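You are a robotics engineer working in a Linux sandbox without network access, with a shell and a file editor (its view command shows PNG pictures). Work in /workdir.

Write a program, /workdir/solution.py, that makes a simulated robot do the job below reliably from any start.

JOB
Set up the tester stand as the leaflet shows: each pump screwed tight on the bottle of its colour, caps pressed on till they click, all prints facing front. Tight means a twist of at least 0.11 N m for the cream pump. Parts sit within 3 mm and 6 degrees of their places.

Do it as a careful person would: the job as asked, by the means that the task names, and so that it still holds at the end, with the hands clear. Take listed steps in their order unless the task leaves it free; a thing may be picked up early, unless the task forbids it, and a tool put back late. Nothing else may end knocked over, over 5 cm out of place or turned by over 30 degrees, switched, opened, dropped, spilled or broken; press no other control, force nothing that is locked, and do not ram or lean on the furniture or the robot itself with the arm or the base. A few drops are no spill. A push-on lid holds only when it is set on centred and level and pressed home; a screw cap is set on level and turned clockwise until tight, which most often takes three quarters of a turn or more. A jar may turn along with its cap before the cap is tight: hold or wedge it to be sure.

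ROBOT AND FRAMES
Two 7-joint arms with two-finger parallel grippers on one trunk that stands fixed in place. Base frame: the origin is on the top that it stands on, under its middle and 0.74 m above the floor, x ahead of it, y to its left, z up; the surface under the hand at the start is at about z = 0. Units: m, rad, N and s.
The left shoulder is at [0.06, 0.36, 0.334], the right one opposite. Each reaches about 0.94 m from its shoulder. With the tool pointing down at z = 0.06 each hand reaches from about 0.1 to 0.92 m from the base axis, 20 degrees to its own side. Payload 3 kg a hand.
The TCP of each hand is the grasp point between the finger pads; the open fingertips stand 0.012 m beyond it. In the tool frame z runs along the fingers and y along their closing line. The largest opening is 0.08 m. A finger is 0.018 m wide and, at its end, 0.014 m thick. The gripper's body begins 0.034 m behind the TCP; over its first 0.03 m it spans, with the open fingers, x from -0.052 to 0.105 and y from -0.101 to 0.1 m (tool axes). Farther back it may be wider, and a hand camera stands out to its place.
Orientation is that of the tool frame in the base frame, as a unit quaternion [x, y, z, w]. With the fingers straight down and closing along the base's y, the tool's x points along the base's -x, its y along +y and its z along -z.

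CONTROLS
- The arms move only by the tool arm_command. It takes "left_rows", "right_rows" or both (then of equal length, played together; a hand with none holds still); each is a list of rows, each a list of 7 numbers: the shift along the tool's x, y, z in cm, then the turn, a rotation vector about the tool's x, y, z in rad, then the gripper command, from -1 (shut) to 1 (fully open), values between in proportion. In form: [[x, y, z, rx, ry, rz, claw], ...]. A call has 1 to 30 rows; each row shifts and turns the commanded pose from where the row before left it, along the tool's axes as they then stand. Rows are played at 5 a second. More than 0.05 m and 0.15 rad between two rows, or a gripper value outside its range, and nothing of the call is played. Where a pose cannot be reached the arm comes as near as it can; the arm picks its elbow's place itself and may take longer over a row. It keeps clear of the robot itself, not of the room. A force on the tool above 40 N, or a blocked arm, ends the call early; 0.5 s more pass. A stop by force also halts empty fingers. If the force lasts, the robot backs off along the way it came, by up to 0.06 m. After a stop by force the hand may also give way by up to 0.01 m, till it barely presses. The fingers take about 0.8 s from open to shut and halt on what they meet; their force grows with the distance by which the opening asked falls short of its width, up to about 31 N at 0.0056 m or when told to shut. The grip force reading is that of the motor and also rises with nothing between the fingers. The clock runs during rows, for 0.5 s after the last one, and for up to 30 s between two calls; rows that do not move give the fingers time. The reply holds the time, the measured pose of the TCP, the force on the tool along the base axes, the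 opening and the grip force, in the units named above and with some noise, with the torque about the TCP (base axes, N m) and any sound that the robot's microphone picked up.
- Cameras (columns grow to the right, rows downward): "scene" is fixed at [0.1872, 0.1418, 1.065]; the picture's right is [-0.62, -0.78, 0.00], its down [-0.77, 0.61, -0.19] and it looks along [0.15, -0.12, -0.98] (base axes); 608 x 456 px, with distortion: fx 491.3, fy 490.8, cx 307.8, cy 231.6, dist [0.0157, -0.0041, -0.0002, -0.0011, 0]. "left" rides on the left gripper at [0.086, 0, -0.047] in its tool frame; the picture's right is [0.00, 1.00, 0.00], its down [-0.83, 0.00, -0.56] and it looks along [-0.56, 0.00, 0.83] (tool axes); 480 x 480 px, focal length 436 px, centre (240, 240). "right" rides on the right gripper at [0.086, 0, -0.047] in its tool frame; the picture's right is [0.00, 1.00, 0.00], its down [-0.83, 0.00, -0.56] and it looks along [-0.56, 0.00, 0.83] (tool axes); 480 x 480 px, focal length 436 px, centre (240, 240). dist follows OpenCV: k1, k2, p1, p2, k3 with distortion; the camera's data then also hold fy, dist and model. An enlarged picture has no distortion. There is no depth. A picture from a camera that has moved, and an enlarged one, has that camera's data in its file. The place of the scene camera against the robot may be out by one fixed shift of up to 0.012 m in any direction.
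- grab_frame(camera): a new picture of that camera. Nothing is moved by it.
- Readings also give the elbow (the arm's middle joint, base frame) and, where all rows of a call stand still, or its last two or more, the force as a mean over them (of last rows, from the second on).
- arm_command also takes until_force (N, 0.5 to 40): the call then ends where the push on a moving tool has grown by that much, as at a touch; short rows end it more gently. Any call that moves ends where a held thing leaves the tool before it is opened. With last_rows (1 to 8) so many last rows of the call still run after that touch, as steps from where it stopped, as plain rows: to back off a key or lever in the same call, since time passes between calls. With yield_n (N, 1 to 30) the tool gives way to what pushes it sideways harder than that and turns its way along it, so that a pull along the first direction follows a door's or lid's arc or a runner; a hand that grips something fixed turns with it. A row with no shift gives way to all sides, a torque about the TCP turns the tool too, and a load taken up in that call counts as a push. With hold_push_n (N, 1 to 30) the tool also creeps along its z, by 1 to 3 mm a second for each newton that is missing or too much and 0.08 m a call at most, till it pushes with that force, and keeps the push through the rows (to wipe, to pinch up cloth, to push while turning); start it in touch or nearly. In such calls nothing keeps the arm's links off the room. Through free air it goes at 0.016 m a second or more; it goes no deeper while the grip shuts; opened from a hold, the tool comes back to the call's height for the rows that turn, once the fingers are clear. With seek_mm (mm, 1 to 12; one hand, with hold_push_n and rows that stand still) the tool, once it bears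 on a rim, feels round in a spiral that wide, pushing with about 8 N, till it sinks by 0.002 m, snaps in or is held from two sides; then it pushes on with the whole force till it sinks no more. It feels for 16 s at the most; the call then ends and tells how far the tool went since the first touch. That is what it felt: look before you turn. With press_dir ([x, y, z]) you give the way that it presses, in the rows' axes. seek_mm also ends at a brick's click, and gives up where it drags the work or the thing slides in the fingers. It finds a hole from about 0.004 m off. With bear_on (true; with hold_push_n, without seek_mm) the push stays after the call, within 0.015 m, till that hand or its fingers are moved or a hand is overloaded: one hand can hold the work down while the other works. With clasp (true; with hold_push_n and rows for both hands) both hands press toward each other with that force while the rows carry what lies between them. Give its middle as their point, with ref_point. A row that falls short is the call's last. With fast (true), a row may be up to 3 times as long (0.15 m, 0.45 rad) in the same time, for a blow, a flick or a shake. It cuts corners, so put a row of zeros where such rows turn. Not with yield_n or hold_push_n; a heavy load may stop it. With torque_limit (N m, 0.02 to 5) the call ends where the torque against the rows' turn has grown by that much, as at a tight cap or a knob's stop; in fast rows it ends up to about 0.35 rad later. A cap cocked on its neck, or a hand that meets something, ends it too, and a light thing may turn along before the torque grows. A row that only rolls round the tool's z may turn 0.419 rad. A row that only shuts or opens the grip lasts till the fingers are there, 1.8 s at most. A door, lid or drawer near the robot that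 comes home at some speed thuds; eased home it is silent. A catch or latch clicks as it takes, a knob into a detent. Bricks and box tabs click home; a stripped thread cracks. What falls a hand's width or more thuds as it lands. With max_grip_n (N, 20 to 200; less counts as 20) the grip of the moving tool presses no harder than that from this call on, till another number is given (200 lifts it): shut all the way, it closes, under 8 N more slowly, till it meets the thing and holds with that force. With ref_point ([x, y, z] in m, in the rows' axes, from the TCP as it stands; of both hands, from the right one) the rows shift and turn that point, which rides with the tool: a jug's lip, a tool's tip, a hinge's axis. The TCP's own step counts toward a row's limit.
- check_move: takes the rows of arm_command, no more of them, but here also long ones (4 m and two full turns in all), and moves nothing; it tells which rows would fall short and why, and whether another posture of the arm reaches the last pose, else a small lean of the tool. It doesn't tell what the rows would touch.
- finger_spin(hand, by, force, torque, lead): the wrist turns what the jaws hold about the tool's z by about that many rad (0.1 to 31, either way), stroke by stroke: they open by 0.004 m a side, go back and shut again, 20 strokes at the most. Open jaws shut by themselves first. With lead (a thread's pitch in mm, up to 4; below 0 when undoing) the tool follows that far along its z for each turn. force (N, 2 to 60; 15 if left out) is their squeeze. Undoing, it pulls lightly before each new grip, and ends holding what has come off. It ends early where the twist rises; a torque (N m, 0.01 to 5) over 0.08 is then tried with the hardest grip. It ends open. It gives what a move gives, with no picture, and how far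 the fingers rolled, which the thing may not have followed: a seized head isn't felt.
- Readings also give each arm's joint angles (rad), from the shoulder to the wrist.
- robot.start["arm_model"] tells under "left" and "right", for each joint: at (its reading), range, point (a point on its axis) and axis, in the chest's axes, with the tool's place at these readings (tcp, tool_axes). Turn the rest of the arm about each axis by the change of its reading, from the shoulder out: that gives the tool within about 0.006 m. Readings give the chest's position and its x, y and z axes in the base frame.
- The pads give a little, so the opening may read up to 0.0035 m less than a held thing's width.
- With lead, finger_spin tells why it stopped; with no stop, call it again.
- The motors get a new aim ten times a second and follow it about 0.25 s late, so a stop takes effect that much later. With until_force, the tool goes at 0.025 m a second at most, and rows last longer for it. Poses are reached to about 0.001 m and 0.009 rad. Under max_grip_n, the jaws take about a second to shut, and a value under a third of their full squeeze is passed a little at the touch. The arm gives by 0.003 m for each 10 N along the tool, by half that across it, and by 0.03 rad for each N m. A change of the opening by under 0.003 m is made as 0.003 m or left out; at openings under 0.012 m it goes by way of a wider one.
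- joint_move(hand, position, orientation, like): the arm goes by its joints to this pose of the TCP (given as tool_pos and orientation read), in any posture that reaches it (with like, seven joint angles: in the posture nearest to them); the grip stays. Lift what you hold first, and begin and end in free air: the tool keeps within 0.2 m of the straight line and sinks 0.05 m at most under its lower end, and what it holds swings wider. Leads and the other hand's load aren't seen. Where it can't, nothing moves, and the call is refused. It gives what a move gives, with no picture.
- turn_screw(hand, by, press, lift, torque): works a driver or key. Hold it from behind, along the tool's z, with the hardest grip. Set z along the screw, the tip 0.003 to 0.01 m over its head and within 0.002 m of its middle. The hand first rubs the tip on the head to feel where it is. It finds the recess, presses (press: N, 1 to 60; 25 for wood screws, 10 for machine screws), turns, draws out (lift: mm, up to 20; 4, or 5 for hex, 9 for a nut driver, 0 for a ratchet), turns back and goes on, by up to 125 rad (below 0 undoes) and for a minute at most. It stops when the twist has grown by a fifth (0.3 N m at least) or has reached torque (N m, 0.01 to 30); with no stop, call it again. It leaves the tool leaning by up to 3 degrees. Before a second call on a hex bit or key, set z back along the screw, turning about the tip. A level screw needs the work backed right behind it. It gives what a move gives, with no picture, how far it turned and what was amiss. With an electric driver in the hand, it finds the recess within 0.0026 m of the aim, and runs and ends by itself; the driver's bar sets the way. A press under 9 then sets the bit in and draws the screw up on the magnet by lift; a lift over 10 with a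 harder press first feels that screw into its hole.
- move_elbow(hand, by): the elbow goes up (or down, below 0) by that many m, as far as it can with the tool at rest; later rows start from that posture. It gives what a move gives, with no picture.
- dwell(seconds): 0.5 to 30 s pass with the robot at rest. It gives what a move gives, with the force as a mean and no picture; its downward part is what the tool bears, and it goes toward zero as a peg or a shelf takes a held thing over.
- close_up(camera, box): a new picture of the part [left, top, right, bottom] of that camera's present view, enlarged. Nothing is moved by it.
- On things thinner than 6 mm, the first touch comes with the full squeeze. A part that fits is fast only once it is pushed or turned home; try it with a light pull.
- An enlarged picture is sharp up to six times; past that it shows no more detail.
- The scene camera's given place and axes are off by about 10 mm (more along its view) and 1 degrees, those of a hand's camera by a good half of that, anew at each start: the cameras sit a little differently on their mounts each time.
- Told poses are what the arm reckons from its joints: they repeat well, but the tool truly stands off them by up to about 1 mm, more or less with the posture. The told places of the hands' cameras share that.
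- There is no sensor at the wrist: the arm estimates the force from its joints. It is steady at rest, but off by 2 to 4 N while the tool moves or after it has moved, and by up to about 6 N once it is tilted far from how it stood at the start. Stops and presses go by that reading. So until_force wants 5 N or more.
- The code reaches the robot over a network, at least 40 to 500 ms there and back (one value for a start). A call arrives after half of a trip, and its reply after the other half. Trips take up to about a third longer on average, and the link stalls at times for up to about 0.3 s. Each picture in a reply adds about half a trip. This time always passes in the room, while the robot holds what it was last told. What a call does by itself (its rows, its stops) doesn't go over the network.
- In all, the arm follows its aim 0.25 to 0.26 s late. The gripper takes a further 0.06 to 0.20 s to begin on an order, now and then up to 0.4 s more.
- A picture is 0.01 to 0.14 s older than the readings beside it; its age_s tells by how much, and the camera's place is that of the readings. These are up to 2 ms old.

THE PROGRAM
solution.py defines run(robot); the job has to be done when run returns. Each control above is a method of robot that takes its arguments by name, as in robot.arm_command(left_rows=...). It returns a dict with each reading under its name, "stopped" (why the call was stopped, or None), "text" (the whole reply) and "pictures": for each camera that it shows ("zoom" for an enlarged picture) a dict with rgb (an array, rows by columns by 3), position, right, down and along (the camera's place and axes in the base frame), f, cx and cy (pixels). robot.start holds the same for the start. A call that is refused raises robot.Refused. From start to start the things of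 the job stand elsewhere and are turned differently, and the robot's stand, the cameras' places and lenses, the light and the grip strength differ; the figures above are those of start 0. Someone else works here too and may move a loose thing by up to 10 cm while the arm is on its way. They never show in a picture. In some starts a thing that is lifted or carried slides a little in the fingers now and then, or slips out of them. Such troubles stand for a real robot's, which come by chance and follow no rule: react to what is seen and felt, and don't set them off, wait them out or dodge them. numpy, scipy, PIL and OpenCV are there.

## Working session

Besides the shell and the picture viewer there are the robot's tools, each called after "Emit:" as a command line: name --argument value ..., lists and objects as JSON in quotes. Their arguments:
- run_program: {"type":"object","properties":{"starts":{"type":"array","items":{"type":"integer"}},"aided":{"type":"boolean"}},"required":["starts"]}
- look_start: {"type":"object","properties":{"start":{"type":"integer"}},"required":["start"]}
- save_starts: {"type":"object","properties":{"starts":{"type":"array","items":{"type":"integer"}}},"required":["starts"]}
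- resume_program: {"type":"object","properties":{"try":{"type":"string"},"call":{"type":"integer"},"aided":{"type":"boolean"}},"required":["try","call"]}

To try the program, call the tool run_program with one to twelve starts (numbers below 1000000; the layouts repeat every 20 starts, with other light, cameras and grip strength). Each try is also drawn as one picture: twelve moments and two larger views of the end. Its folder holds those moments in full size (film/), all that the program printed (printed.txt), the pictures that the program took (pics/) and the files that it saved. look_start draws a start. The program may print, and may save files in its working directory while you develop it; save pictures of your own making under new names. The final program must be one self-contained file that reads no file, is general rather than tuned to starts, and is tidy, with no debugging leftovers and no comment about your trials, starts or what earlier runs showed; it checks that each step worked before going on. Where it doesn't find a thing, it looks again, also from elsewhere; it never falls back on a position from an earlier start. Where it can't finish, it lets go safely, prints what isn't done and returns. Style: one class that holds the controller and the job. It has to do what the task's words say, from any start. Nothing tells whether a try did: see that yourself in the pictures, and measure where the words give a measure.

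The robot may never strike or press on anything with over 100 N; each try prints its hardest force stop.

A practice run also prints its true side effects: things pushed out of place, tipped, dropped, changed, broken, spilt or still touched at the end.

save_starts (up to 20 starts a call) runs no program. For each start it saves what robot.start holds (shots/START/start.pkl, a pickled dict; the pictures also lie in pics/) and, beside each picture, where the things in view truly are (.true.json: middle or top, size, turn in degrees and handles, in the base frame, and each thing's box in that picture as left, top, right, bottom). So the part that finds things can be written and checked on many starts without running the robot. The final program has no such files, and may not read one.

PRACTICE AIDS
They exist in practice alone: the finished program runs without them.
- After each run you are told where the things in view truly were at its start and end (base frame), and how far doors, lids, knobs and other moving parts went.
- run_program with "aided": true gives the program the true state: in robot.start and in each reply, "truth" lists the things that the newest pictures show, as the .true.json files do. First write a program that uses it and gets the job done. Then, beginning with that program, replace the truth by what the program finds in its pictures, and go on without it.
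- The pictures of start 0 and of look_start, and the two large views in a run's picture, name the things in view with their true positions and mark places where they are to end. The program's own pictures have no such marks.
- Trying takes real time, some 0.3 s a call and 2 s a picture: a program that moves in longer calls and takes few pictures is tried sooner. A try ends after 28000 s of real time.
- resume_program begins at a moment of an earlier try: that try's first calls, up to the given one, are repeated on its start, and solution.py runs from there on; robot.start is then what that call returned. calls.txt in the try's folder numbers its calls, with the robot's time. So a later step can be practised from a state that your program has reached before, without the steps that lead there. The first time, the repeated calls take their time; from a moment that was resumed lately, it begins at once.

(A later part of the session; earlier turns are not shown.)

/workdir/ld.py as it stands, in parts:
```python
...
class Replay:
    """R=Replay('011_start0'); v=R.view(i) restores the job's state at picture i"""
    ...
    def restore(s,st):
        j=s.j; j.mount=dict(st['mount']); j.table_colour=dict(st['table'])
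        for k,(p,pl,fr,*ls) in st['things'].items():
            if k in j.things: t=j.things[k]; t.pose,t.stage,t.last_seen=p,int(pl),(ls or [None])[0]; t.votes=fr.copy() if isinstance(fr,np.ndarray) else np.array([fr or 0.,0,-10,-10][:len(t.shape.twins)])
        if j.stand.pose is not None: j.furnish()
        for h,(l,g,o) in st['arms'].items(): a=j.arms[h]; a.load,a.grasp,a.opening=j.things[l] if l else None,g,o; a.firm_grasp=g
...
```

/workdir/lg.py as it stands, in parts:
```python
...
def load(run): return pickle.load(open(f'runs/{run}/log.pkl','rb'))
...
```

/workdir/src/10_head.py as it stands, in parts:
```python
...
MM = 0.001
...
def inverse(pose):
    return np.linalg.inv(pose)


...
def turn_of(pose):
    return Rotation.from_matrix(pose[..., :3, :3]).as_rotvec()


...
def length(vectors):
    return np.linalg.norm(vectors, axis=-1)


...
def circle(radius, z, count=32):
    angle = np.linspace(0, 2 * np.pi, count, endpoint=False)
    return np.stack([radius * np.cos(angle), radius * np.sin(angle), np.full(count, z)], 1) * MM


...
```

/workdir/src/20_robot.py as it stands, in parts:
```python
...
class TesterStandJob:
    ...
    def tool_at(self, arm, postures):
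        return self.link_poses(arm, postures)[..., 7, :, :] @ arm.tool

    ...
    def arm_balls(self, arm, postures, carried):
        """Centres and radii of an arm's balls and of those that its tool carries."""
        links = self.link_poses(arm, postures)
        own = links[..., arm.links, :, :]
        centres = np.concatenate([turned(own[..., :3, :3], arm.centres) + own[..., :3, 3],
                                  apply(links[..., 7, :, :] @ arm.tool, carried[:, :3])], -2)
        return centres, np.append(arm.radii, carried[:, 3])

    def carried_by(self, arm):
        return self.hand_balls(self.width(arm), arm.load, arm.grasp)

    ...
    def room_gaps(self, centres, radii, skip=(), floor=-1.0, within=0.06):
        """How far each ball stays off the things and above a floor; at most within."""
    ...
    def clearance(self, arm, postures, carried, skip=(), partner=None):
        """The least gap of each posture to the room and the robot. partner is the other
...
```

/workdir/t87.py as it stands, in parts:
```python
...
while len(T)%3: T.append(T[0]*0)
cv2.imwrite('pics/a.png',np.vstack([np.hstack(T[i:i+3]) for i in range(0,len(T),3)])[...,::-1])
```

Emit:
run_program --starts '[2120,2121,2122,2123,2124,2125,2126,2127,2128,2129,2130,2131]' --aided true

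```text
start 2120: the program ran to its end; ended at 1422 s after 680 calls; force stops 0; side effects: none; picture: runs/039_start2120/film.png
truly, at the start (base frame, m): hand cream bottle middle [0.435, 0.359, 0.048], turned -31.0 degrees; hand cream bottle middle [0.445, 0.474, 0.048], turned -103.0 degrees; hand cream bottle middle [0.31, 0.375, 0.048], turned -45.0 degrees; poster card middle [0.547, 0.353, 0.098], turned -96.0 degrees; price block middle [0.153, 0.182, 0.013], turned -5.0 degrees; cream pump middle [0.462, -0.121, 0.064], turned -111.0 degrees; dust cap middle [0.177, -0.104, 0.015], turned -109.0 degrees; cream pump middle [0.5, -0.018, 0.064], turned -111.0 degrees; dust cap middle [0.269, -0.129, 0.015], turned -70.0 degrees; cream pump middle [0.481, -0.07, 0.064], turned -111.0 degrees; dust cap middle [0.251, -0.294, 0.015], turned -144.0 degrees; leaflet middle [0.684, 0.1, 0.273], turned -90.0 degrees; card rest middle [0.547, 0.353, 0.016], turned -96.0 degrees; pump rack middle [0.481, -0.07, 0.037], turned -111.0 degrees
truly, at the end (base frame, m): hand cream bottle middle [0.36, 0.185, 0.06], turned -90.0 degrees; hand cream bottle middle [0.36, 0.1, 0.06], turned -89.0 degrees; hand cream bottle middle [0.36, 0.015, 0.06], turned -89.0 degrees; poster card middle [0.42, 0.1, 0.102], turned -90.0 degrees; price block middle [0.306, 0.1, 0.025], turned -90.0 degrees; cream pump middle [0.36, 0.185, 0.084], turned 104.0 degrees; dust cap middle [0.36, 0.015, 0.126], turned -85.0 degrees; cream pump middle [0.36, 0.1, 0.084], turned 90.0 degrees; dust cap middle [0.36, 0.185, 0.126], turned -34.0 degrees; cream pump middle [0.36, 0.015, 0.084], turned 79.0 degrees; dust cap middle [0.36, 0.1, 0.126], turned -76.0 degrees
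[59 114s] STOP arm_command stopped in row 5 (left hand): the held thing left the tool; the commanded pose is now the measured one
Setback: the green bottle slipped out of the fingers.
[85 163s]    set_down green bottle [0.2794 0.5526 0.022 ] [-1.  0. -0.]
[118 254s] STOP joint_move stopped (left hand): the held thing left the tool; the commanded pose is now the measured one
Setback: the green bottle slipped out of the fingers.
[137 299s]    set_down green bottle [0.2795 0.6473 0.022 ] [-1. -0.  0.]
Setback: the card does not sit in its place.
[677 1422s] LEFT []
[677 1422s] real 1675s cpu 185s pictures 133

start 2121: the program ran to its end; ended at 1280 s after 540 calls; force stops 1, the hardest at 80 N; side effects: none; picture: runs/039_start2121/film.png
truly, at the start (base frame, m): hand cream bottle middle [0.248, 0.05, 0.048], turned -46.0 degrees; hand cream bottle middle [0.22, 0.168, 0.048], turned -124.0 degrees; hand cream bottle middle [0.32, 0.057, 0.048], turned -74.0 degrees; poster card middle [0.478, 0.057, 0.098], turned -122.0 degrees; price block middle [0.3, -0.382, 0.013], turned 6.0 degrees; cream pump middle [0.552, -0.479, 0.064], turned -71.0 degrees; dust cap middle [0.366, -0.499, 0.015], turned -60.0 degrees; cream pump middle [0.516, -0.375, 0.064], turned -71.0 degrees; dust cap middle [0.339, -0.556, 0.015], turned -98.0 degrees; cream pump middle [0.534, -0.427, 0.064], turned -71.0 degrees; dust cap middle [0.267, -0.619, 0.015], turned 138.0 degrees; leaflet middle [0.684, -0.2, 0.273], turned -90.0 degrees; pump rack middle [0.534, -0.427, 0.037], turned -71.0 degrees; card rest middle [0.478, 0.057, 0.016], turned -122.0 degrees
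truly, at the end (base frame, m): hand cream bottle middle [0.36, -0.115, 0.06], turned -89.0 degrees; hand cream bottle middle [0.36, -0.2, 0.06], turned -90.0 degrees; hand cream bottle middle [0.36, -0.284, 0.06], turned -90.0 degrees; poster card middle [0.42, -0.2, 0.102], turned -90.0 degrees; price block middle [0.306, -0.2, 0.025], turned -90.0 degrees; cream pump middle [0.36, -0.115, 0.084], turned -138.0 degrees; dust cap middle [0.36, -0.284, 0.126], turned -39.0 degrees; cream pump middle [0.36, -0.2, 0.084], turned -79.0 degrees; dust cap middle [0.36, -0.2, 0.126], turned -36.0 degrees; cream pump middle [0.36, -0.284, 0.084], turned -81.0 degrees; dust cap middle [0.36, -0.115, 0.126], turned -131.0 degrees
[464 1089s] STOP joint_move stopped (right hand): the force on the tool passed its limit at 80 N (the readings are from after the stop); the commanded pose is
Setback: a hand met something hard.
[539 1280s] LEFT []
[539 1280s] real 1518s cpu 170s pictures 104

start 2122: the program ran to its end; ended at 1232 s after 579 calls; force stops 0; side effects: none; picture: runs/039_start2122/film.png
truly, at the start (base frame, m): hand cream bottle middle [0.246, 0.535, 0.048], turned -61.0 degrees; hand cream bottle middle [0.394, 0.555, 0.048], turned -104.0 degrees; hand cream bottle middle [0.381, 0.423, 0.048], turned -73.0 degrees; poster card middle [0.49, 0.539, 0.098], turned -97.0 degrees; price block middle [0.229, 0.102, 0.013], turned 117.0 degrees; cream pump middle [0.386, -0.195, 0.064], turned -116.0 degrees; dust cap middle [0.415, 0.024, 0.015], turned -126.0 degrees; cream pump middle [0.435, -0.096, 0.064], turned -116.0 degrees; dust cap middle [0.158, -0.039, 0.015], turned -60.0 degrees; cream pump middle [0.411, -0.146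, 0.064], turned -116.0 degrees; dust cap middle [0.231, -0.04, 0.015], turned 3.0 degrees; leaflet middle [0.684, 0.2, 0.273], turned -90.0 degrees; card rest middle [0.49, 0.539, 0.016], turned -97.0 degrees; pump rack middle [0.411, -0.146, 0.037], turned -116.0 degrees
truly, at the end (base frame, m): hand cream bottle middle [0.36, 0.285, 0.06], turned -90.0 degrees; hand cream bottle middle [0.36, 0.2, 0.06], turned -89.0 degrees; hand cream bottle middle [0.36, 0.115, 0.06], turned -89.0 degrees; poster card middle [0.42, 0.201, 0.102], turned -90.0 degrees; price block middle [0.306, 0.199, 0.025], turned -90.0 degrees; cream pump middle [0.36, 0.285, 0.084], turned 115.0 degrees; dust cap middle [0.36, 0.285, 0.126], turned -105.0 degrees; cream pump middle [0.36, 0.2, 0.084], turned 104.0 degrees; dust cap middle [0.36, 0.115, 0.126], turned -14.0 degrees; cream pump middle [0.36, 0.115, 0.084], turned 93.0 degrees; dust cap middle [0.36, 0.2, 0.126], turned 0.0 degrees
[579 1232s] LEFT []
[579 1232s] real 1421s cpu 129s pictures 108

start 2123: the program ran to its end; ended at 1677 s after 702 calls; force stops 0; side effects: none; picture: runs/039_start2123/film.png
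truly, at the start (base frame, m): hand cream bottle middle [0.45, 0.506, 0.048], turned -73.0 degrees; hand cream bottle middle [0.208, 0.6, 0.048], turned -14.0 degrees; hand cream bottle middle [0.355, 0.432, 0.048], turned -34.0 degrees; poster card middle [0.524, 0.437, 0.098], turned -91.0 degrees; price block middle [0.093, 0.089, 0.013], turned -21.0 degrees; cream pump middle [0.487, -0.112, 0.064], turned -81.0 degrees; dust cap middle [0.347, -0.036, 0.015], turned 171.0 degrees; cream pump middle [0.47, -0.004, 0.064], turned -81.0 degrees; dust cap middle [0.339, -0.083, 0.015], turned -102.0 degrees; cream pump middle [0.478, -0.058, 0.064], turned -81.0 degrees; dust cap middle [0.214, -0.049, 0.015], turned 159.0 degrees; leaflet middle [0.684, 0.2, 0.273], turned -90.0 degrees; card rest middle [0.524, 0.437, 0.016], turned -91.0 degrees; pump rack middle [0.478, -0.058, 0.037], turned -81.0 degrees
truly, at the end (base frame, m): hand cream bottle middle [0.36, 0.285, 0.06], turned -89.0 degrees; hand cream bottle middle [0.36, 0.2, 0.06], turned -89.0 degrees; hand cream bottle middle [0.36, 0.115, 0.06], turned -89.0 degrees; poster card middle [0.42, 0.2, 0.102], turned -90.0 degrees; price block middle [0.306, 0.2, 0.025], turned -90.0 degrees; cream pump middle [0.36, 0.285, 0.084], turned 130.0 degrees; dust cap middle [0.36, 0.115, 0.126], turned 176.0 degrees; cream pump middle [0.36, 0.2, 0.084], turned 144.0 degrees; dust cap middle [0.36, 0.2, 0.126], turned -82.0 degrees; cream pump middle [0.36, 0.115, 0.084], turned 126.0 degrees; dust cap middle [0.36, 0.285, 0.126], turned 167.0 degrees
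[67 156s] STOP arm_command stopped in row 8 (left hand): the held thing left the tool; the commanded pose is now the measured one
Setback: the green bottle slipped out of the fingers.
[87 201s] STOP joint_move stopped (left hand): the held thing left the tool; the commanded pose is now the measured one
[87 201s] heard thud, thud
Setback: the green bottle slipped out of the fingers.
[104 248s]    set_down green bottle [ 0.347  -0.2155  0.016 ] [-0. -1. -0.]
[141 338s]    set_down green bottle [ 0.3805 -0.249   0.    ] [0. 0. 1.]
Setback: the cap 1 is no longer where it was seen.
[700 1676s] LEFT []
[700 1676s] real 1771s cpu 181s pictures 131

start 2124: the program ran to its end; ended at 1238 s after 565 calls; force stops 0; side effects: none; picture: runs/039_start2124/film.png
truly, at the start (base frame, m): hand cream bottle middle [0.112, -0.035, 0.048], turned 89.0 degrees; hand cream bottle middle [0.205, -0.093, 0.048], turned -28.0 degrees; poster card middle [0.271, 0.135, 0.098], turned -71.0 degrees; price block middle [0.378, -0.418, 0.013], turned 171.0 degrees; cream pump middle [0.705, -0.307, 0.064], turned -43.0 degrees; dust cap middle [0.617, -0.362, 0.015], turned -10.0 degrees; cream pump middle [0.624, -0.232, 0.064], turned -43.0 degrees; dust cap middle [0.521, -0.492, 0.015], turned 174.0 degrees; cream pump middle [0.664, -0.269, 0.064], turned -43.0 degrees; dust cap middle [0.677, -0.402, 0.015], turned -82.0 degrees; leaflet middle [0.625, 0.059, 0.273], turned -45.0 degrees; pump rack middle [0.664, -0.269, 0.037], turned -43.0 degrees
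truly, at the end (base frame, m): hand cream bottle middle [0.336, -0.109, 0.06], turned -45.0 degrees; hand cream bottle middle [0.397, -0.169, 0.06], turned -45.0 degrees; hand cream bottle middle [0.456, -0.229, 0.06], turned -45.0 degrees; poster card middle [0.439, -0.127, 0.102], turned -45.0 degrees; price block middle [0.357, -0.208, 0.025], turned -45.0 degrees; cream pump middle [0.336, -0.109, 0.084], turned -166.0 degrees; dust cap middle [0.336, -0.109, 0.126], turned 40.0 degrees; cream pump middle [0.397, -0.169, 0.084], turned 130.0 degrees; dust cap middle [0.456, -0.229, 0.126], turned -113.0 degrees; cream pump middle [0.456, -0.229, 0.084], turned -148.0 degrees; dust cap middle [0.397, -0.169, 0.126], turned -43.0 degrees
Setback: the cap 1 is no longer where it was seen.
[565 1238s] LEFT []
[565 1238s] real 1489s cpu 140s pictures 109

start 2125: the program ran to its end; ended at 1303 s after 597 calls; force stops 0; side effects: none; picture: runs/039_start2125/film.png
truly, at the start (base frame, m): hand cream bottle middle [0.303, 0.21, 0.048], turned -76.0 degrees; hand cream bottle middle [0.23, 0.182, 0.048], turned -6.0 degrees; hand cream bottle middle [0.369, 0.155, 0.048], turned 147.0 degrees; poster card middle [0.54, 0.097, 0.098], turned -79.0 degrees; price block middle [0.253, 0.066, 0.013], turned -106.0 degrees; cream pump middle [0.379, -0.477, 0.064], turned -104.0 degrees; dust cap middle [0.268, -0.32, 0.015], turned -69.0 degrees; cream pump middle [0.406, -0.37, 0.064], turned -104.0 degrees; dust cap middle [0.276, -0.369, 0.015], turned -101.0 degrees; cream pump middle [0.393, -0.424, 0.064], turned -104.0 degrees; dust cap middle [0.265, -0.437, 0.015], turned -120.0 degrees; leaflet middle [0.683, -0.113, 0.273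], turned -91.0 degrees; pump rack middle [0.393, -0.424, 0.037], turned -104.0 degrees; card rest middle [0.54, 0.097, 0.016], turned -79.0 degrees
truly, at the end (base frame, m): hand cream bottle middle [0.36, -0.015, 0.06], turned -91.0 degrees; hand cream bottle middle [0.36, -0.1, 0.06], turned -90.0 degrees; hand cream bottle middle [0.36, -0.185, 0.06], turned -89.0 degrees; poster card middle [0.42, -0.1, 0.102], turned -90.0 degrees; price block middle [0.306, -0.1, 0.025], turned -90.0 degrees; cream pump middle [0.36, -0.015, 0.084], turned 130.0 degrees; dust cap middle [0.36, -0.185, 0.126], turned -91.0 degrees; cream pump middle [0.36, -0.1, 0.084], turned 112.0 degrees; dust cap middle [0.36, -0.015, 0.126], turned 82.0 degrees; cream pump middle [0.36, -0.185, 0.084], turned 114.0 degrees; dust cap middle [0.36, -0.1, 0.126], turned 78.0 degrees
[88 171s] STOP arm_command stopped in row 8 (right hand): the held thing left the tool; the commanded pose is now the measured one
Setback: the pink bottle slipped out of the fingers.
[385 889s]    CLINGS cap 1 err [0.7 0.1 0.2] tilt 0.1/0
[389 894s]    CLINGS cap 1 err [0.7 0.1 0.2] tilt 0.1/0
[393 898s]    CLINGS cap 1 err [0.7 0.1 0.2] tilt 0.1/0
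[397 902s]    CLINGS cap 1 err [0.7 0.1 0.2] tilt 0.1/0
[596 1303s] LEFT []
[596 1303s] real 1546s cpu 186s pictures 111

start 2126: the program ran to its end; ended at 4419 s after 2160 calls; force stops 0; side effects: none; picture: runs/039_start2126/film.png
truly, at the start (base frame, m): hand cream bottle middle [0.382, 0.346, 0.048], turned -66.0 degrees; hand cream bottle middle [0.307, 0.5, 0.048], turned -35.0 degrees; hand cream bottle middle [0.317, 0.292, 0.048], turned -13.0 degrees; poster card middle [0.535, 0.245, 0.098], turned -101.0 degrees; price block middle [0.174, 0.083, 0.013], turned 99.0 degrees; cream pump middle [0.414, -0.284, 0.064], turned -123.0 degrees; dust cap middle [0.303, -0.194, 0.015], turned -68.0 degrees; cream pump middle [0.473, -0.191, 0.064], turned -123.0 degrees; dust cap middle [0.28, -0.13, 0.015], turned -108.0 degrees; cream pump middle [0.444, -0.237, 0.064], turned -123.0 degrees; dust cap middle [0.222, -0.216, 0.015], turned 130.0 degrees; card rest middle [0.535, 0.245, 0.016], turned -101.0 degrees; leaflet middle [0.684, 0.05, 0.273], turned -90.0 degrees; pump rack middle [0.444, -0.237, 0.037], turned -123.0 degrees
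truly, at the end (base frame, m): hand cream bottle middle [0.36, 0.135, 0.06], turned -90.0 degrees; hand cream bottle middle [0.36, 0.049, 0.06], turned -90.0 degrees; hand cream bottle middle [0.36, -0.035, 0.06], turned -90.0 degrees; poster card middle [0.531, 0.229, 0.111], turned -101.0 degrees; price block middle [0.305, 0.049, 0.025], turned -90.0 degrees; cream pump middle [0.36, 0.135, 0.084], turned 112.0 degrees; dust cap middle [0.36, -0.035, 0.126], turned -50.0 degrees; cream pump middle [0.36, 0.049, 0.084], turned 125.0 degrees; dust cap middle [0.36, 0.135, 0.126], turned -77.0 degrees; cream pump middle [0.36, -0.035, 0.084], turned 85.0 degrees; dust cap middle [0.36, 0.049, 0.126], turned 131.0 degrees
[523 1151s] STOP arm_command stopped in row 5 (right hand): the held thing left the tool; the commanded pose is now the measured one
Setback: the card slipped out of the fingers.
Setback: the card was not found.
Setback: the card was not found.
Setback: the card was not found.
Setback: the card was not found.
Setback: the card was not found.
Setback: the card was not found.
Setback: the card was not found.
Setback: the card was not found.
Setback: the card was not found.
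Setback: the card was not found.
Setback: the card was not found.
[2160 4419s] LEFT ['the card as the leaflet shows it']
[2160 4419s] real 3882s cpu 507s pictures 815

start 2127: the program ran to its end; ended at 1081 s after 567 calls; force stops 0; side effects: none; picture: runs/039_start2127/film.png
truly, at the start (base frame, m): hand cream bottle middle [0.234, 0.086, 0.048], turned -50.0 degrees; hand cream bottle middle [0.141, 0.121, 0.048], turned -76.0 degrees; hand cream bottle middle [0.137, -0.121, 0.048], turned 0.0 degrees; poster card middle [0.325, 0.156, 0.098], turned -52.0 degrees; price block middle [0.456, -0.03, 0.013], turned -21.0 degrees; cream pump middle [0.676, -0.393, 0.064], turned -72.0 degrees; dust cap middle [0.424, -0.374, 0.015], turned -84.0 degrees; cream pump middle [0.643, -0.288, 0.064], turned -72.0 degrees; dust cap middle [0.432, -0.462, 0.015], turned -6.0 degrees; cream pump middle [0.659, -0.34, 0.064], turned -72.0 degrees; dust cap middle [0.571, -0.536, 0.015], turned -25.0 degrees; leaflet middle [0.604, 0.073, 0.273], turned -45.0 degrees; pump rack middle [0.659, -0.34, 0.037], turned -72.0 degrees; card rest middle [0.325, 0.156, 0.016], turned -52.0 degrees
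truly, at the end (base frame, m): hand cream bottle middle [0.336, -0.109, 0.06], turned -45.0 degrees; hand cream bottle middle [0.396, -0.169, 0.06], turned -45.0 degrees; hand cream bottle middle [0.456, -0.229, 0.06], turned -44.0 degrees; poster card middle [0.438, -0.127, 0.102], turned -45.0 degrees; price block middle [0.357, -0.208, 0.025], turned -45.0 degrees; cream pump middle [0.336, -0.109, 0.084], turned 144.0 degrees; dust cap middle [0.456, -0.229, 0.126], turned -54.0 degrees; cream pump middle [0.396, -0.169, 0.084], turned 142.0 degrees; dust cap middle [0.336, -0.109, 0.126], turned 54.0 degrees; cream pump middle [0.456, -0.229, 0.084], turned 168.0 degrees; dust cap middle [0.396, -0.169, 0.126], turned 34.0 degrees
[54 103s]    set_down block [ 0.4802 -0.6508 -0.    ] [ 0. -0.  1.]
[566 1081s] LEFT []
[566 1081s] real 1358s cpu 144s pictures 111

start 2128: the program ran to its end; ended at 1104 s after 536 calls; force stops 0; side effects: none; picture: runs/039_start2128/film.png
truly, at the start (base frame, m): hand cream bottle middle [0.161, -0.121, 0.048], turned -43.0 degrees; hand cream bottle middle [0.147, 0.118, 0.048], turned -58.0 degrees; hand cream bottle middle [0.226, -0.058, 0.048], turned -85.0 degrees; poster card middle [0.373, 0.06, 0.098], turned -53.0 degrees; price block middle [0.36, -0.376, 0.013], turned -133.0 degrees; cream pump middle [0.645, -0.321, 0.064], turned -71.0 degrees; dust cap middle [0.474, -0.346, 0.015], turned -80.0 degrees; cream pump middle [0.609, -0.217, 0.064], turned -71.0 degrees; dust cap middle [0.454, -0.464, 0.015], turned -20.0 degrees; cream pump middle [0.627, -0.269, 0.064], turned -71.0 degrees; dust cap middle [0.591, -0.508, 0.015], turned 179.0 degrees; leaflet middle [0.625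, 0.059, 0.273], turned -45.0 degrees; pump rack middle [0.627, -0.269, 0.037], turned -71.0 degrees
truly, at the end (base frame, m): hand cream bottle middle [0.336, -0.109, 0.06], turned -44.0 degrees; hand cream bottle middle [0.396, -0.169, 0.06], turned -44.0 degrees; hand cream bottle middle [0.456, -0.229, 0.06], turned -44.0 degrees; poster card middle [0.439, -0.127, 0.102], turned -45.0 degrees; price block middle [0.358, -0.208, 0.025], turned -45.0 degrees; cream pump middle [0.336, -0.109, 0.084], turned 145.0 degrees; dust cap middle [0.336, -0.109, 0.126], turned -46.0 degrees; cream pump middle [0.396, -0.169, 0.084], turned 138.0 degrees; dust cap middle [0.456, -0.229, 0.126], turned -20.0 degrees; cream pump middle [0.456, -0.229, 0.084], turned 161.0 degrees; dust cap middle [0.396, -0.169, 0.126], turned -127.0 degrees
[536 1104s] LEFT []
[536 1104s] real 1404s cpu 133s pictures 105

start 2129: the program ran to its end; ended at 1740 s after 724 calls; force stops 0; side effects: none; picture: runs/039_start2129/film.png
truly, at the start (base frame, m): hand cream bottle middle [0.07, 0.128, 0.048], turned 119.0 degrees; hand cream bottle middle [-0.038, 0.16, 0.048], turned -78.0 degrees; hand cream bottle middle [0.08, -0.09, 0.048], turned 145.0 degrees; poster card middle [0.213, 0.187, 0.098], turned -28.0 degrees; price block middle [0.451, -0.023, 0.013], turned 136.0 degrees; cream pump middle [0.603, -0.277, 0.064], turned -11.0 degrees; dust cap middle [0.387, -0.286, 0.015], turned -65.0 degrees; cream pump middle [0.495, -0.256, 0.064], turned -11.0 degrees; dust cap middle [0.416, -0.366, 0.015], turned -40.0 degrees; cream pump middle [0.549, -0.267, 0.064], turned -11.0 degrees; dust cap middle [0.49, -0.46, 0.015], turned -42.0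 degrees; leaflet middle [0.554, 0.13, 0.273], turned -45.0 degrees; pump rack middle [0.549, -0.267, 0.037], turned -11.0 degrees
truly, at the end (base frame, m): hand cream bottle middle [0.265, -0.039, 0.06], turned -44.0 degrees; hand cream bottle middle [0.325, -0.099, 0.06], turned -46.0 degrees; hand cream bottle middle [0.386, -0.159, 0.06], turned -45.0 degrees; poster card middle [0.368, -0.056, 0.102], turned -45.0 degrees; price block middle [0.287, -0.137, 0.025], turned -45.0 degrees; cream pump middle [0.265, -0.039, 0.084], turned -164.0 degrees; dust cap middle [0.265, -0.039, 0.126], turned 139.0 degrees; cream pump middle [0.325, -0.099, 0.084], turned 166.0 degrees; dust cap middle [0.325, -0.099, 0.126], turned 0.0 degrees; cream pump middle [0.386, -0.159, 0.084], turned 179.0 degrees; dust cap middle [0.386, -0.159, 0.126], turned 0.0 degrees
[59 142s]    set_down block [ 0.624  -0.5076 -0.    ] [-0.  0.  1.]
[105 238s] STOP joint_move stopped (right hand): the held thing left the tool; the commanded pose is now the measured one
[105 238s] heard thud
Setback: the green bottle slipped out of the fingers.
[124 292s]    set_down green bottle [-0.2961  0.123   0.016 ] [-0.  1. -0.]
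Setback: the left arm finds no clear way.
Setback: the green bottle cannot be set in as it lies in the fingers.
[124 292s]    set_down green bottle [ 0.1479 -0.0527  0.016 ] [-0.  1. -0.]
[153 367s]    set_down green bottle [-0.3098  0.0895  0.016 ] [-0.  1. -0.]
[183 448s]    set_down green bottle [-0.2625  0.0897 -0.    ] [-0.  0.  1.]
[720 1740s] LEFT []
[720 1740s] real 2043s cpu 291s pictures 138

start 2130: the program ran to its end; ended at 1291 s after 643 calls; force stops 0; side effects: none; picture: runs/039_start2130/film.png
truly, at the start (base frame, m): hand cream bottle middle [0.281, 0.424, 0.048], turned -59.0 degrees; hand cream bottle middle [0.206, 0.507, 0.048], turned 95.0 degrees; hand cream bottle middle [0.314, 0.357, 0.048], turned -84.0 degrees; poster card middle [0.436, 0.374, 0.098], turned -123.0 degrees; price block middle [0.475, 0.159, 0.013], turned -89.0 degrees; cream pump middle [0.553, -0.186, 0.064], turned -55.0 degrees; dust cap middle [0.275, -0.089, 0.015], turned -97.0 degrees; cream pump middle [0.49, -0.096, 0.064], turned -55.0 degrees; dust cap middle [0.22, -0.209, 0.015], turned -47.0 degrees; cream pump middle [0.522, -0.141, 0.064], turned -55.0 degrees; dust cap middle [0.3, -0.235, 0.015], turned -118.0 degrees; leaflet middle [0.681, 0.102, 0.273], turned -90.0 degrees; pump rack middle [0.522, -0.141, 0.037], turned -55.0 degrees; card rest middle [0.436, 0.374, 0.016], turned -123.0 degrees
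truly, at the end (base frame, m): hand cream bottle middle [0.36, 0.185, 0.06], turned -90.0 degrees; hand cream bottle middle [0.36, 0.1, 0.06], turned -90.0 degrees; hand cream bottle middle [0.36, 0.015, 0.06], turned -90.0 degrees; poster card middle [0.42, 0.099, 0.102], turned -90.0 degrees; price block middle [0.306, 0.101, 0.025], turned -90.0 degrees; cream pump middle [0.36, 0.185, 0.084], turned -23.0 degrees; dust cap middle [0.36, 0.015, 0.126], turned -41.0 degrees; cream pump middle [0.36, 0.1, 0.084], turned 152.0 degrees; dust cap middle [0.36, 0.185, 0.126], turned 0.0 degrees; cream pump middle [0.36, 0.015, 0.084], turned 179.0 degrees; dust cap middle [0.36, 0.1, 0.126], turned -80.0 degrees
[56 110s]    set_down block [ 0.4316 -0.3504 -0.    ] [0. 0. 1.]
Setback: the green pump does not go into its seat.
[640 1291s] LEFT []
[640 1291s] real 1584s cpu 172s pictures 117

start 2131: the program ran to its end; ended at 1233 s after 629 calls; force stops 0; side effects: none; picture: runs/039_start2131/film.png
truly, at the start (base frame, m): hand cream bottle middle [0.251, 0.534, 0.048], turned -96.0 degrees; hand cream bottle middle [0.275, 0.677, 0.048], turned -32.0 degrees; hand cream bottle middle [0.315, 0.425, 0.048], turned -37.0 degrees; poster card middle [0.425, 0.55, 0.098], turned -73.0 degrees; price block middle [0.427, 0.379, 0.013], turned -179.0 degrees; cream pump middle [0.51, -0.103, 0.064], turned -84.0 degrees; dust cap middle [0.271, -0.047, 0.015], turned -128.0 degrees; cream pump middle [0.498, 0.006, 0.064], turned -84.0 degrees; dust cap middle [0.416, -0.144, 0.015], turned -8.0 degrees; cream pump middle [0.504, -0.048, 0.064], turned -84.0 degrees; dust cap middle [0.347, -0.162, 0.015], turned -64.0 degrees;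 leaflet middle [0.684, 0.2, 0.273], turned -90.0 degrees; pump rack middle [0.504, -0.048, 0.037], turned -84.0 degrees; card rest middle [0.425, 0.55, 0.016], turned -73.0 degrees
truly, at the end (base frame, m): hand cream bottle middle [0.36, 0.285, 0.06], turned -89.0 degrees; hand cream bottle middle [0.361, 0.2, 0.06], turned -90.0 degrees; hand cream bottle middle [0.361, 0.115, 0.06], turned -90.0 degrees; poster card middle [0.42, 0.2, 0.102], turned -90.0 degrees; price block middle [0.305, 0.199, 0.025], turned -90.0 degrees; cream pump middle [0.36, 0.285, 0.084], turned 143.0 degrees; dust cap middle [0.36, 0.285, 0.126], turned -116.0 degrees; cream pump middle [0.361, 0.2, 0.084], turned 137.0 degrees; dust cap middle [0.361, 0.115, 0.126], turned 5.0 degrees; cream pump middle [0.361, 0.115, 0.084], turned 121.0 degrees; dust cap middle [0.361, 0.2, 0.126], turned -39.0 degrees
[61 111s]    set_down block [0.129  0.6997 0.    ] [0. 0. 1.]
Setback: the cap 3 is no longer where it was seen.
[627 1233s] LEFT []
[627 1233s] real 1525s cpu 192s pictures 117
```

```bash
cd /workdir && grep -E "^4(5[5-9]|6[0-9]) " runs/039_start2121/moves.txt | cut -c1-200; grep -E "^\[4[4-7]" runs/039_start2121/notes.txt | cut -c1-200; cat > t94.py <<'EOF'
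from ld import *
run,n=sys.argv[1],int(sys.argv[2]); R=Replay(run); j=R.j
C=R.d['calls']; k=[i for i,c in enumerate(C) if c['n']==n and c['by']!='REFUSED'][0]; c=C[k]
R.restore(R.log[min(c['p'],len(R.log)-1)]['state']); j.readings=C[k-1]['reply']; j.floor=0; arm=j.arms[c['hand']]
a,b,e=c['before'],np.array(c['k']['like']),np.array(c['reply'][arm.hand+'_joint angles'])
print(a,b,e,(e-a)/(b-a),arm.load and arm.load.name,c['reply']['stopped'],sep='\n')
car=j.carried_by(arm)
for q in [*np.linspace(a,b,13),e]:
    cen,rad=j.arm_balls(arm,q[None],car); g=j.room_gaps(cen[0],rad,floor=0); g[:7]=1; i=g.argmin()
    who=min(j.things.values(),key=lambda t:j.room_gaps(cen[0][i:i+1],rad[i],[x for x in j.things.values() if x is not t])[0])
    print(j.tool_at(arm,q)[:3,3],f'{j.clearance(arm,q[None],car)[0]:.3f} room {g[i]:.3f}',who.name,i if i<len(arm.radii) else (car[i-len(arm.radii)]/MM).round())
EOF
python t94.py 039_start2121 464
```

```text
455 1079s p88 r arm_c glide<settle<press_home<attempt<attempt<work< [0.3601, -0.2855, 0.1692] F [-1.1, -0.5, -0.6] w 0.0  
456 1080s p88 r arm_c glide<press_home<attempt<attempt<work<run<<mo [0.3606, -0.2852, 0.1555] F [-1.2, -0.8, -0.7] w 0.0  
457 1081s p88 r arm_c press_home<attempt<attempt<work<run<<module>< [0.3604, -0.2851, 0.1544] F [-0.9, -0.9, -0.3] w 0.0  
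458 1082s p88 r arm_c press_home<attempt<attempt<work<run<<module>< [0.3606, -0.285, 0.154] F [-1.1, -1.1, 2.3] w 0.0  
459 1083s p88 r arm_c press_home<attempt<attempt<work<run<<module>< [0.3606, -0.285, 0.154] F [-1.1, -1.0, 3.2] w 0.0  
460 1084s p88 r arm_c press_home<attempt<attempt<work<run<<module>< [0.361, -0.2851, 0.1539] F [-1.2, -1.1, 5.9] w 0.0  
461 1086s p88 r arm_c press_home<attempt<attempt<work<run<<module>< [0.3615, -0.2851, 0.1538] F [-2.0, -0.9, 9.0] w 0.0  
462 1087s p88 r arm_c press_home<attempt<attempt<work<run<<module>< [0.361, -0.2852, 0.1527] F [-1.5, -0.8, 9.0] w 0.0  snap
463 1089s p88 r arm_c glide<press_home<attempt<attempt<work<run<<mo [0.3596, -0.2858, 0.2307] F [-1.3, -1.9, -1.5] w 0.0  
464 1104s p88 r joint swing<travel<take_turn<take<take<fetch<instal [0.4453, -0.2957, 0.1554] F [0.3, -1.3, 0.2] w 0.0 stopped (right hand): the force on the tool passed its limit at 80 N (the reading
465 1119s p88 r joint swing<travel<take_turn<take<take<fetch<instal [0.3591, -0.2855, 0.2307] F [0.2, 0.2, -0.6] w 0.0  
466 1123s p88 r joint swing<travel<take_turn<take<take<fetch<instal [0.2576, -0.3861, 0.0764] F [0.4, -0.9, 0.9] w 0.0  
467 1125s p88 r arm_c set_fingers<take<take<fetch<install<attempt<a [0.2575, -0.386, 0.0761] F [0.3, -0.7, 0.8] w 0.0417  
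469 1128s p89 r arm_c glide<blocked<approach<take<take<fetch<instal [0.2582, -0.386, 0.051] F [0.8, -0.7, 0.8] w 0.0417  
[44 78s p20] done a survey of the table right  
[44 78s p20] done a clear way to the price block right  
[46 111s p21]    take green bottle right up [0. 0. 1.] grasp [ 0.  0. 72.] [-0.  0. -1.] cost 0.4 top 0.135 votes [ 0.6 -1.1]
[441 1052s p85]    load 84 cap 3  [-0.7  0.2 -0.2] [-0. -0. -0.] err [-0.2 -0.5 -0.1] tilt 0.3/0 base [0.1 0.6]
[451 1066s p88] done a cap on the orange pump right err [ 0.3 -0.3  0.3] tilt 0.0/0 
[462 1086s p88] heard snap
[463 1089s p88] done the orange pump's cap pressed home right err [ 0.3 -0.3 -1.5] tilt 0.0/0 
[463 1089s p88]    take block right up [ 0. -0.  1.] grasp [-42.   0.  26.] [-0.  0. -1.] cost 4.8 top 0.050 votes [  0.2  -2.  -10.2 -12.1]
[464 1089s p88] STOP joint_move stopped (right hand): the force on the tool passed its limit at 80 N (the readings are from after the stop); the commanded pose is
[464 1104s p88] SETBACK a hand met something hard
[464 1104s p88]    take block right up [ 0. -0.  1.] grasp [-42.   0.  26.] [-0.  0. -1.] cost 4.4 top 0.050 votes [  0.2  -2.  -10.2 -12.1]
[478 1152s p90] REFUSED joint_move it found no way there; nothing moved
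[-0.51  -0.853  0.85   2.896  0.723  1.025 -0.648]
[-0.7159  0.14    0.7354  2.8195  2.7319 -0.237   0.3123]
[-0.642 -0.215  0.86   2.815  1.967  0.464  0.175]
[ 0.6411  0.6425 -0.0872  1.0591  0.6192  0.4445  0.8571]
None
stopped (right hand): the force on the tool passed its limit at 80 N (the readings are from after the stop); the commanded pose is now the measured one
[ 0.3594 -0.2855  0.2306] 0.048 room 0.060 stand 7
[ 0.3831 -0.2753  0.2265] 0.056 room 0.060 stand 7
[ 0.4056 -0.274   0.2238] 0.060 room 0.060 stand 7
[ 0.4251 -0.2817  0.2199] 0.060 room 0.060 stand 7
[ 0.4394 -0.2973  0.213 ] 0.060 room 0.060 stand 7
[ 0.4466 -0.3188  0.2017] 0.060 room 0.060 stand 7
[ 0.4449 -0.3432  0.1858] 0.060 room 0.060 stand 7
[ 0.4334 -0.3674  0.1658] 0.060 room 0.060 stand 7
[ 0.4119 -0.3879  0.1433] 0.056 room 0.056 cap 3 [ 92.   0. -64.  32.]
[ 0.3812 -0.4019  0.1205] 0.046 room 0.046 cap 3 [ 92.   0. -64.  32.]
[ 0.3433 -0.407   0.1   ] 0.040 room 0.040 cap 3 [ 92.   0. -64.  32.]
[ 0.301  -0.4019  0.0844] 0.040 room 0.040 cap 3 [ 92.   0. -64.  32.]
[ 0.2578 -0.3865  0.076 ] 0.034 room 0.038 block [ 7.  2. 10.  2.]
[ 0.4451 -0.2959  0.1555] 0.001 room 0.001 cap 3 [ -9. -95. -43.   9.]
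```

```bash
cd /workdir && cat >> t94.py <<'EOF'
goal=j.tool_at(arm,b)
for t in np.arange(.3,1.01,.07):
    q=a+(e-a)/t; d=inverse(goal)@j.tool_at(arm,q); print(f'{t:.2f}',q.round(2),d[:3,3].round(3),length(turn_of(d)).round(2))
print(arm.limits.T); print(c['reply'].keys()); print({k:v for k,v in c['reply'].items() if not k.startswith(('left','chest'))})
line=np.linspace(a,b,101); T=j.tool_at(arm,line); E=j.tool_at(arm,e); d=length(T[:,:3,3]-E[:3,3]); r=length(turn_of(inverse(E)@T)); print(d.argmin(),d.min(),r.argmin(),r.min())
EOF
python t94.py 039_start2121 464 | tail -18; sed -n 463,466p runs/039_start2121/calls.txt; ls runs/039_start2121/ runs/039_start2121/film
```

```text
[ 0.2578 -0.3865  0.076 ] 0.034 room 0.038 block [ 7.  2. 10.  2.]
[ 0.4451 -0.2959  0.1555] 0.001 room 0.001 cap 3 [ -9. -95. -43.   9.]
0.30 [-0.95  1.27  0.88  2.63  4.87 -0.84  2.1 ] [ 0.199 -0.264 -0.159] 2.23
0.37 [-0.87  0.87  0.88  2.68  4.09 -0.49  1.58] [ 0.03  -0.287 -0.09 ] 2.77
0.44 [-0.81  0.6   0.87  2.71  3.55 -0.25  1.22] [-0.002 -0.203 -0.004] 1.79
0.51 [-0.77  0.4   0.87  2.74  3.16 -0.07  0.97] [ 0.033 -0.127  0.026] 1.08
0.58 [-0.74  0.25  0.87  2.76  2.87  0.06  0.77] [ 0.079 -0.082  0.021] 0.61
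0.65 [-0.71  0.13  0.87  2.77  2.64  0.16  0.62] [ 0.119 -0.061  0.003] 0.47
0.72 [-0.69  0.03  0.86  2.78  2.45  0.25  0.5 ] [ 0.148 -0.054 -0.018] 0.62
0.79 [-0.68 -0.05  0.86  2.79  2.3   0.31  0.39] [ 0.168 -0.054 -0.037] 0.85
0.86 [-0.66 -0.11  0.86  2.8   2.17  0.37  0.31] [ 0.182 -0.059 -0.054] 1.06
0.93 [-0.65 -0.17  0.86  2.81  2.06  0.42  0.24] [ 0.19  -0.065 -0.068] 1.25
1.00 [-0.64 -0.21  0.86  2.82  1.97  0.46  0.17] [ 0.196 -0.071 -0.079] 1.41
[[-2.8623 -1.7279 -2.8623  0.1047 -2.8623 -0.576  -3.6477]
 [ 2.8623  1.7279  2.8623  3.0369  2.8623  3.1241  2.0769]]
dict_keys(['stopped', 'time', 'left_tool_pos', 'left_orientation', 'left_contact_force', 'left_torque', 'left_gripper_width', 'left_grasp_force', 'left_joint angles', 'left_elbow', 'right_tool_pos', 'right_orientation', 'right_contact_force', 'right_torque', 'right_gripper_width', 'right_grasp_force', 'right_joint angles', 'right_elbow', 'chest position', 'chest axes', 'stops so far', 'stopped (right hand)'])
{'stopped': 'stopped (right hand): the force on the tool passed its limit at 80 N (the readings are from after the stop); the commanded pose is now the measured one', 'time': 1103.8, 'right_tool_pos': [0.4453, -0.2957, 0.1554], 'right_orientation': [0.732, 0.594, 0.334, -0.002], 'right_contact_force': [0.3, -1.3, 0.2], 'right_torque': [0.07, 0.2, -0.01], 'right_gripper_width': 0.0, 'right_grasp_force': 0.0, 'right_joint angles': [-0.642, -0.215, 0.86, 2.815, 1.967, 0.464, 0.175], 'right_elbow': [0.0859, -0.301, 0.6541], 'stops so far': '1, the hardest at 80 N', 'stopped (right hand)': 'the force on the tool passed its limit at 80 N (the readings are from after the stop); the commanded pose is now the measured one'}
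43 0.051469562473866526 64 0.29763273992202827
463 1089.4 s arm_command
464 1103.8 s joint_move
465 1119.0 s joint_move
466 1122.8 s joint_move
runs/039_start2121/:
calls.txt
film
film.png
log.pkl
moves.txt
notes.txt
pics
printed.txt
solution.py

runs/039_start2121/film:
00_0s.png
01_33s.png
02_71s.png
03_139s.png
04_204s.png
05_284s.png
06_459s.png
07_639s.png
08_837s.png
09_978s.png
10_1152s.png
11_1280s.png
```

```bash
cd /workdir && python - <<'EOF'
from ld import *
R=Replay('039_start2121')
for i in (83,84,85,86,87,88,89,90,91,92):
    print(i,R.log[i]['n'],[(t['name'][-4:],t['centre'],t['yaw']) for t in R.log[i]['truth'] if t['name']=='pump rack' or (abs(t['centre'][1]+.285)<.02 and t['centre'][0]>.34)])
EOF
cat > t95.py <<'EOF'
# duration of joint moves against their size
from ld import *
rows=[]
for f in sorted(glob.glob('runs/03[2349]*/log.pkl')):
    d=pickle.load(open(f,'rb')); C=[c for c in d['calls'] if c['by']!='REFUSED']
    for p,c in zip(C,C[1:]):
        if c['control']=='joint_move' and p['control']=='joint_move' and c['n']==p['n']+1 and c['hand']==p['hand'] and not c['reply']['stopped']:
            dq=abs(np.array(c['reply'][c['hand']+'_joint angles'])-c['before'])
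            rows.append((f[5:18],c['n'],c['reply']['time']-p['reply']['time'],dq,length(np.subtract(c['reply'][c['hand']+'_tool_pos'],p['reply'][c['hand']+'_tool_pos']))))
pickle.dump(rows,open('t95.pkl','wb'))
T=np.array([r[2] for r in rows]); Q=np.array([r[3].max() for r in rows]); D=np.array([r[4] for r in rows])
im=np.full((500,900,3),255,np.uint8)
for t,q,dd in zip(T,Q,D): cv2.circle(im,(int(q*200),int(500-t*60)),2,(int(255*min(dd/.6,1)),0,int(255-255*min(dd/.6,1))),-1)
cv2.imwrite('pics/a.png',im); print(len(rows))
EOF
timeout 550 python t95.py
```

```text
83 439 [('ttle', [0.36, -0.285, 0.06], -89.0), (' cap', [0.36, -0.286, 0.205], -37.0), ('pump', [0.36, -0.285, 0.084], -79.0), ('rack', [0.534, -0.428, 0.037], -71.0)]
84 441 [('ttle', [0.36, -0.285, 0.06], -89.0), (' cap', [0.36, -0.284, 0.156], -37.0), ('pump', [0.36, -0.285, 0.084], -79.0), ('rack', [0.534, -0.428, 0.037], -71.0)]
85 447 [('ttle', [0.36, -0.285, 0.06], -89.0), (' cap', [0.36, -0.285, 0.127], -37.0), ('pump', [0.36, -0.285, 0.084], -79.0), ('rack', [0.534, -0.428, 0.037], -71.0)]
86 449 [('ttle', [0.36, -0.285, 0.06], -89.0), (' cap', [0.36, -0.285, 0.127], -37.0), ('pump', [0.36, -0.285, 0.084], -79.0), ('rack', [0.534, -0.428, 0.037], -71.0)]
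87 451 [('ttle', [0.36, -0.285, 0.06], -89.0), (' cap', [0.36, -0.285, 0.127], -37.0), ('pump', [0.36, -0.285, 0.084], -79.0), ('rack', [0.534, -0.428, 0.037], -71.0)]
88 468 [('ttle', [0.36, -0.284, 0.06], -90.0), (' cap', [0.36, -0.284, 0.126], -39.0), ('pump', [0.36, -0.284, 0.084], -81.0), ('rack', [0.534, -0.428, 0.037], -71.0)]
89 470 [('ttle', [0.36, -0.284, 0.06], -90.0), (' cap', [0.36, -0.284, 0.126], -39.0), ('pump', [0.36, -0.284, 0.084], -81.0), ('rack', [0.534, -0.428, 0.037], -71.0)]
90 482 [('ttle', [0.36, -0.284, 0.06], -90.0), (' cap', [0.36, -0.284, 0.126], -39.0), ('pump', [0.36, -0.284, 0.084], -81.0), ('rack', [0.534, -0.428, 0.037], -71.0)]
91 484 [('ttle', [0.36, -0.284, 0.06], -90.0), (' cap', [0.36, -0.284, 0.126], -39.0), ('pump', [0.36, -0.284, 0.084], -81.0), ('rack', [0.534, -0.428, 0.037], -71.0)]
92 494 [('ttle', [0.36, -0.284, 0.06], -90.0), (' cap', [0.36, -0.284, 0.126], -39.0), ('pump', [0.36, -0.284, 0.084], -81.0), ('rack', [0.534, -0.428, 0.037], -71.0)]
1832
```

View /workdir/pics/a.png

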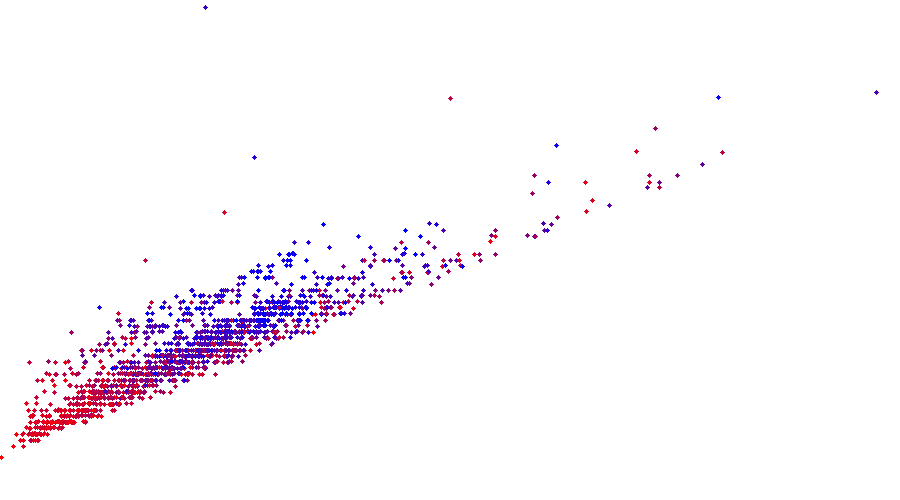

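```bash
cd /workdir && cat > t96.py <<'EOF'
from ld import *
np.set_printoptions(precision=2)
for f in sorted(glob.glob('runs/0[123]*/log.pkl')):
    d=pickle.load(open(f,'rb'))
    if not isinstance(d,dict) or 'calls' not in d: continue
    for c in d['calls']:
        if c['by']!='REFUSED' and c['control']=='joint_move' and c['reply']['stopped']:
            a,b,e=c['before'],np.array(c['k']['like']),np.array(c['reply'][c['hand']+'_joint angles'])
            t=(e-a)@(b-a)/((b-a)@(b-a)); print(f[5:18],c['n'],f"t {t:.2f} size {abs(b-a).max():.1f} dev {abs(e-a-t*(b-a)).max():.2f}",c['reply']['stopped'][21:75])
EOF
timeout 550 python t96.py
```

```text
017_start18/l 385 t 0.96 size 0.6 dev 0.04  the held thing left the tool; the commanded pose is n
022_start1004 9 t 0.84 size 0.4 dev 0.01 the arm was blocked; the commanded pose is now the mea
022_start1009 9 t 0.92 size 0.5 dev 0.05 the arm was blocked; the commanded pose is now the mea
027_start2032 104 t 0.58 size 1.1 dev 0.03  the held thing left the tool; the commanded pose is n
032_start2061 510 t 0.17 size 0.9 dev 0.01 the held thing left the tool; the commanded pose is no
032_start2069 512 t 0.07 size 0.9 dev 0.12  the held thing left the tool; the commanded pose is n
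032_start2069 621 t 0.99 size 1.2 dev 0.00 the held thing left the tool; the commanded pose is no
032_start2079 136 t 0.58 size 3.4 dev 0.05 the held thing left the tool; the commanded pose is no
032_start2079 177 t 0.59 size 1.5 dev 0.32 the held thing left the tool; the commanded pose is no
032_start2079 197 t 1.00 size 1.0 dev 0.02 the held thing left the tool; the commanded pose is no
033_start2081 329 t 0.57 size 0.9 dev 0.13  the held thing left the tool; the commanded pose is n
033_start2095 681 t 0.11 size 0.7 dev 0.01 the held thing left the tool; the commanded pose is no
033_start2095 699 t 0.92 size 0.5 dev 0.05 the held thing left the tool; the commanded pose is no
033_start2095 739 t 0.76 size 1.3 dev 0.66 the held thing left the tool; the commanded pose is no
033_start2097 146 t 0.58 size 3.9 dev 0.82 the held thing left the tool; the commanded pose is no
033_start2097 913 t 1.00 size 0.5 dev 0.02  the held thing left the tool; the commanded pose is n
039_start2120 118 t 0.88 size 0.6 dev 0.15 the held thing left the tool; the commanded pose is no
039_start2121 464 t 0.61 size 2.0 dev 0.23  the force on the tool passed its limit at 80 N (the r
039_start2123 87 t 0.98 size 1.3 dev 0.01 the held thing left the tool; the commanded pose is no
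039_start2129 105 t 0.96 size 0.2 dev 0.03  the held thing left the tool; the commanded pose is n
```

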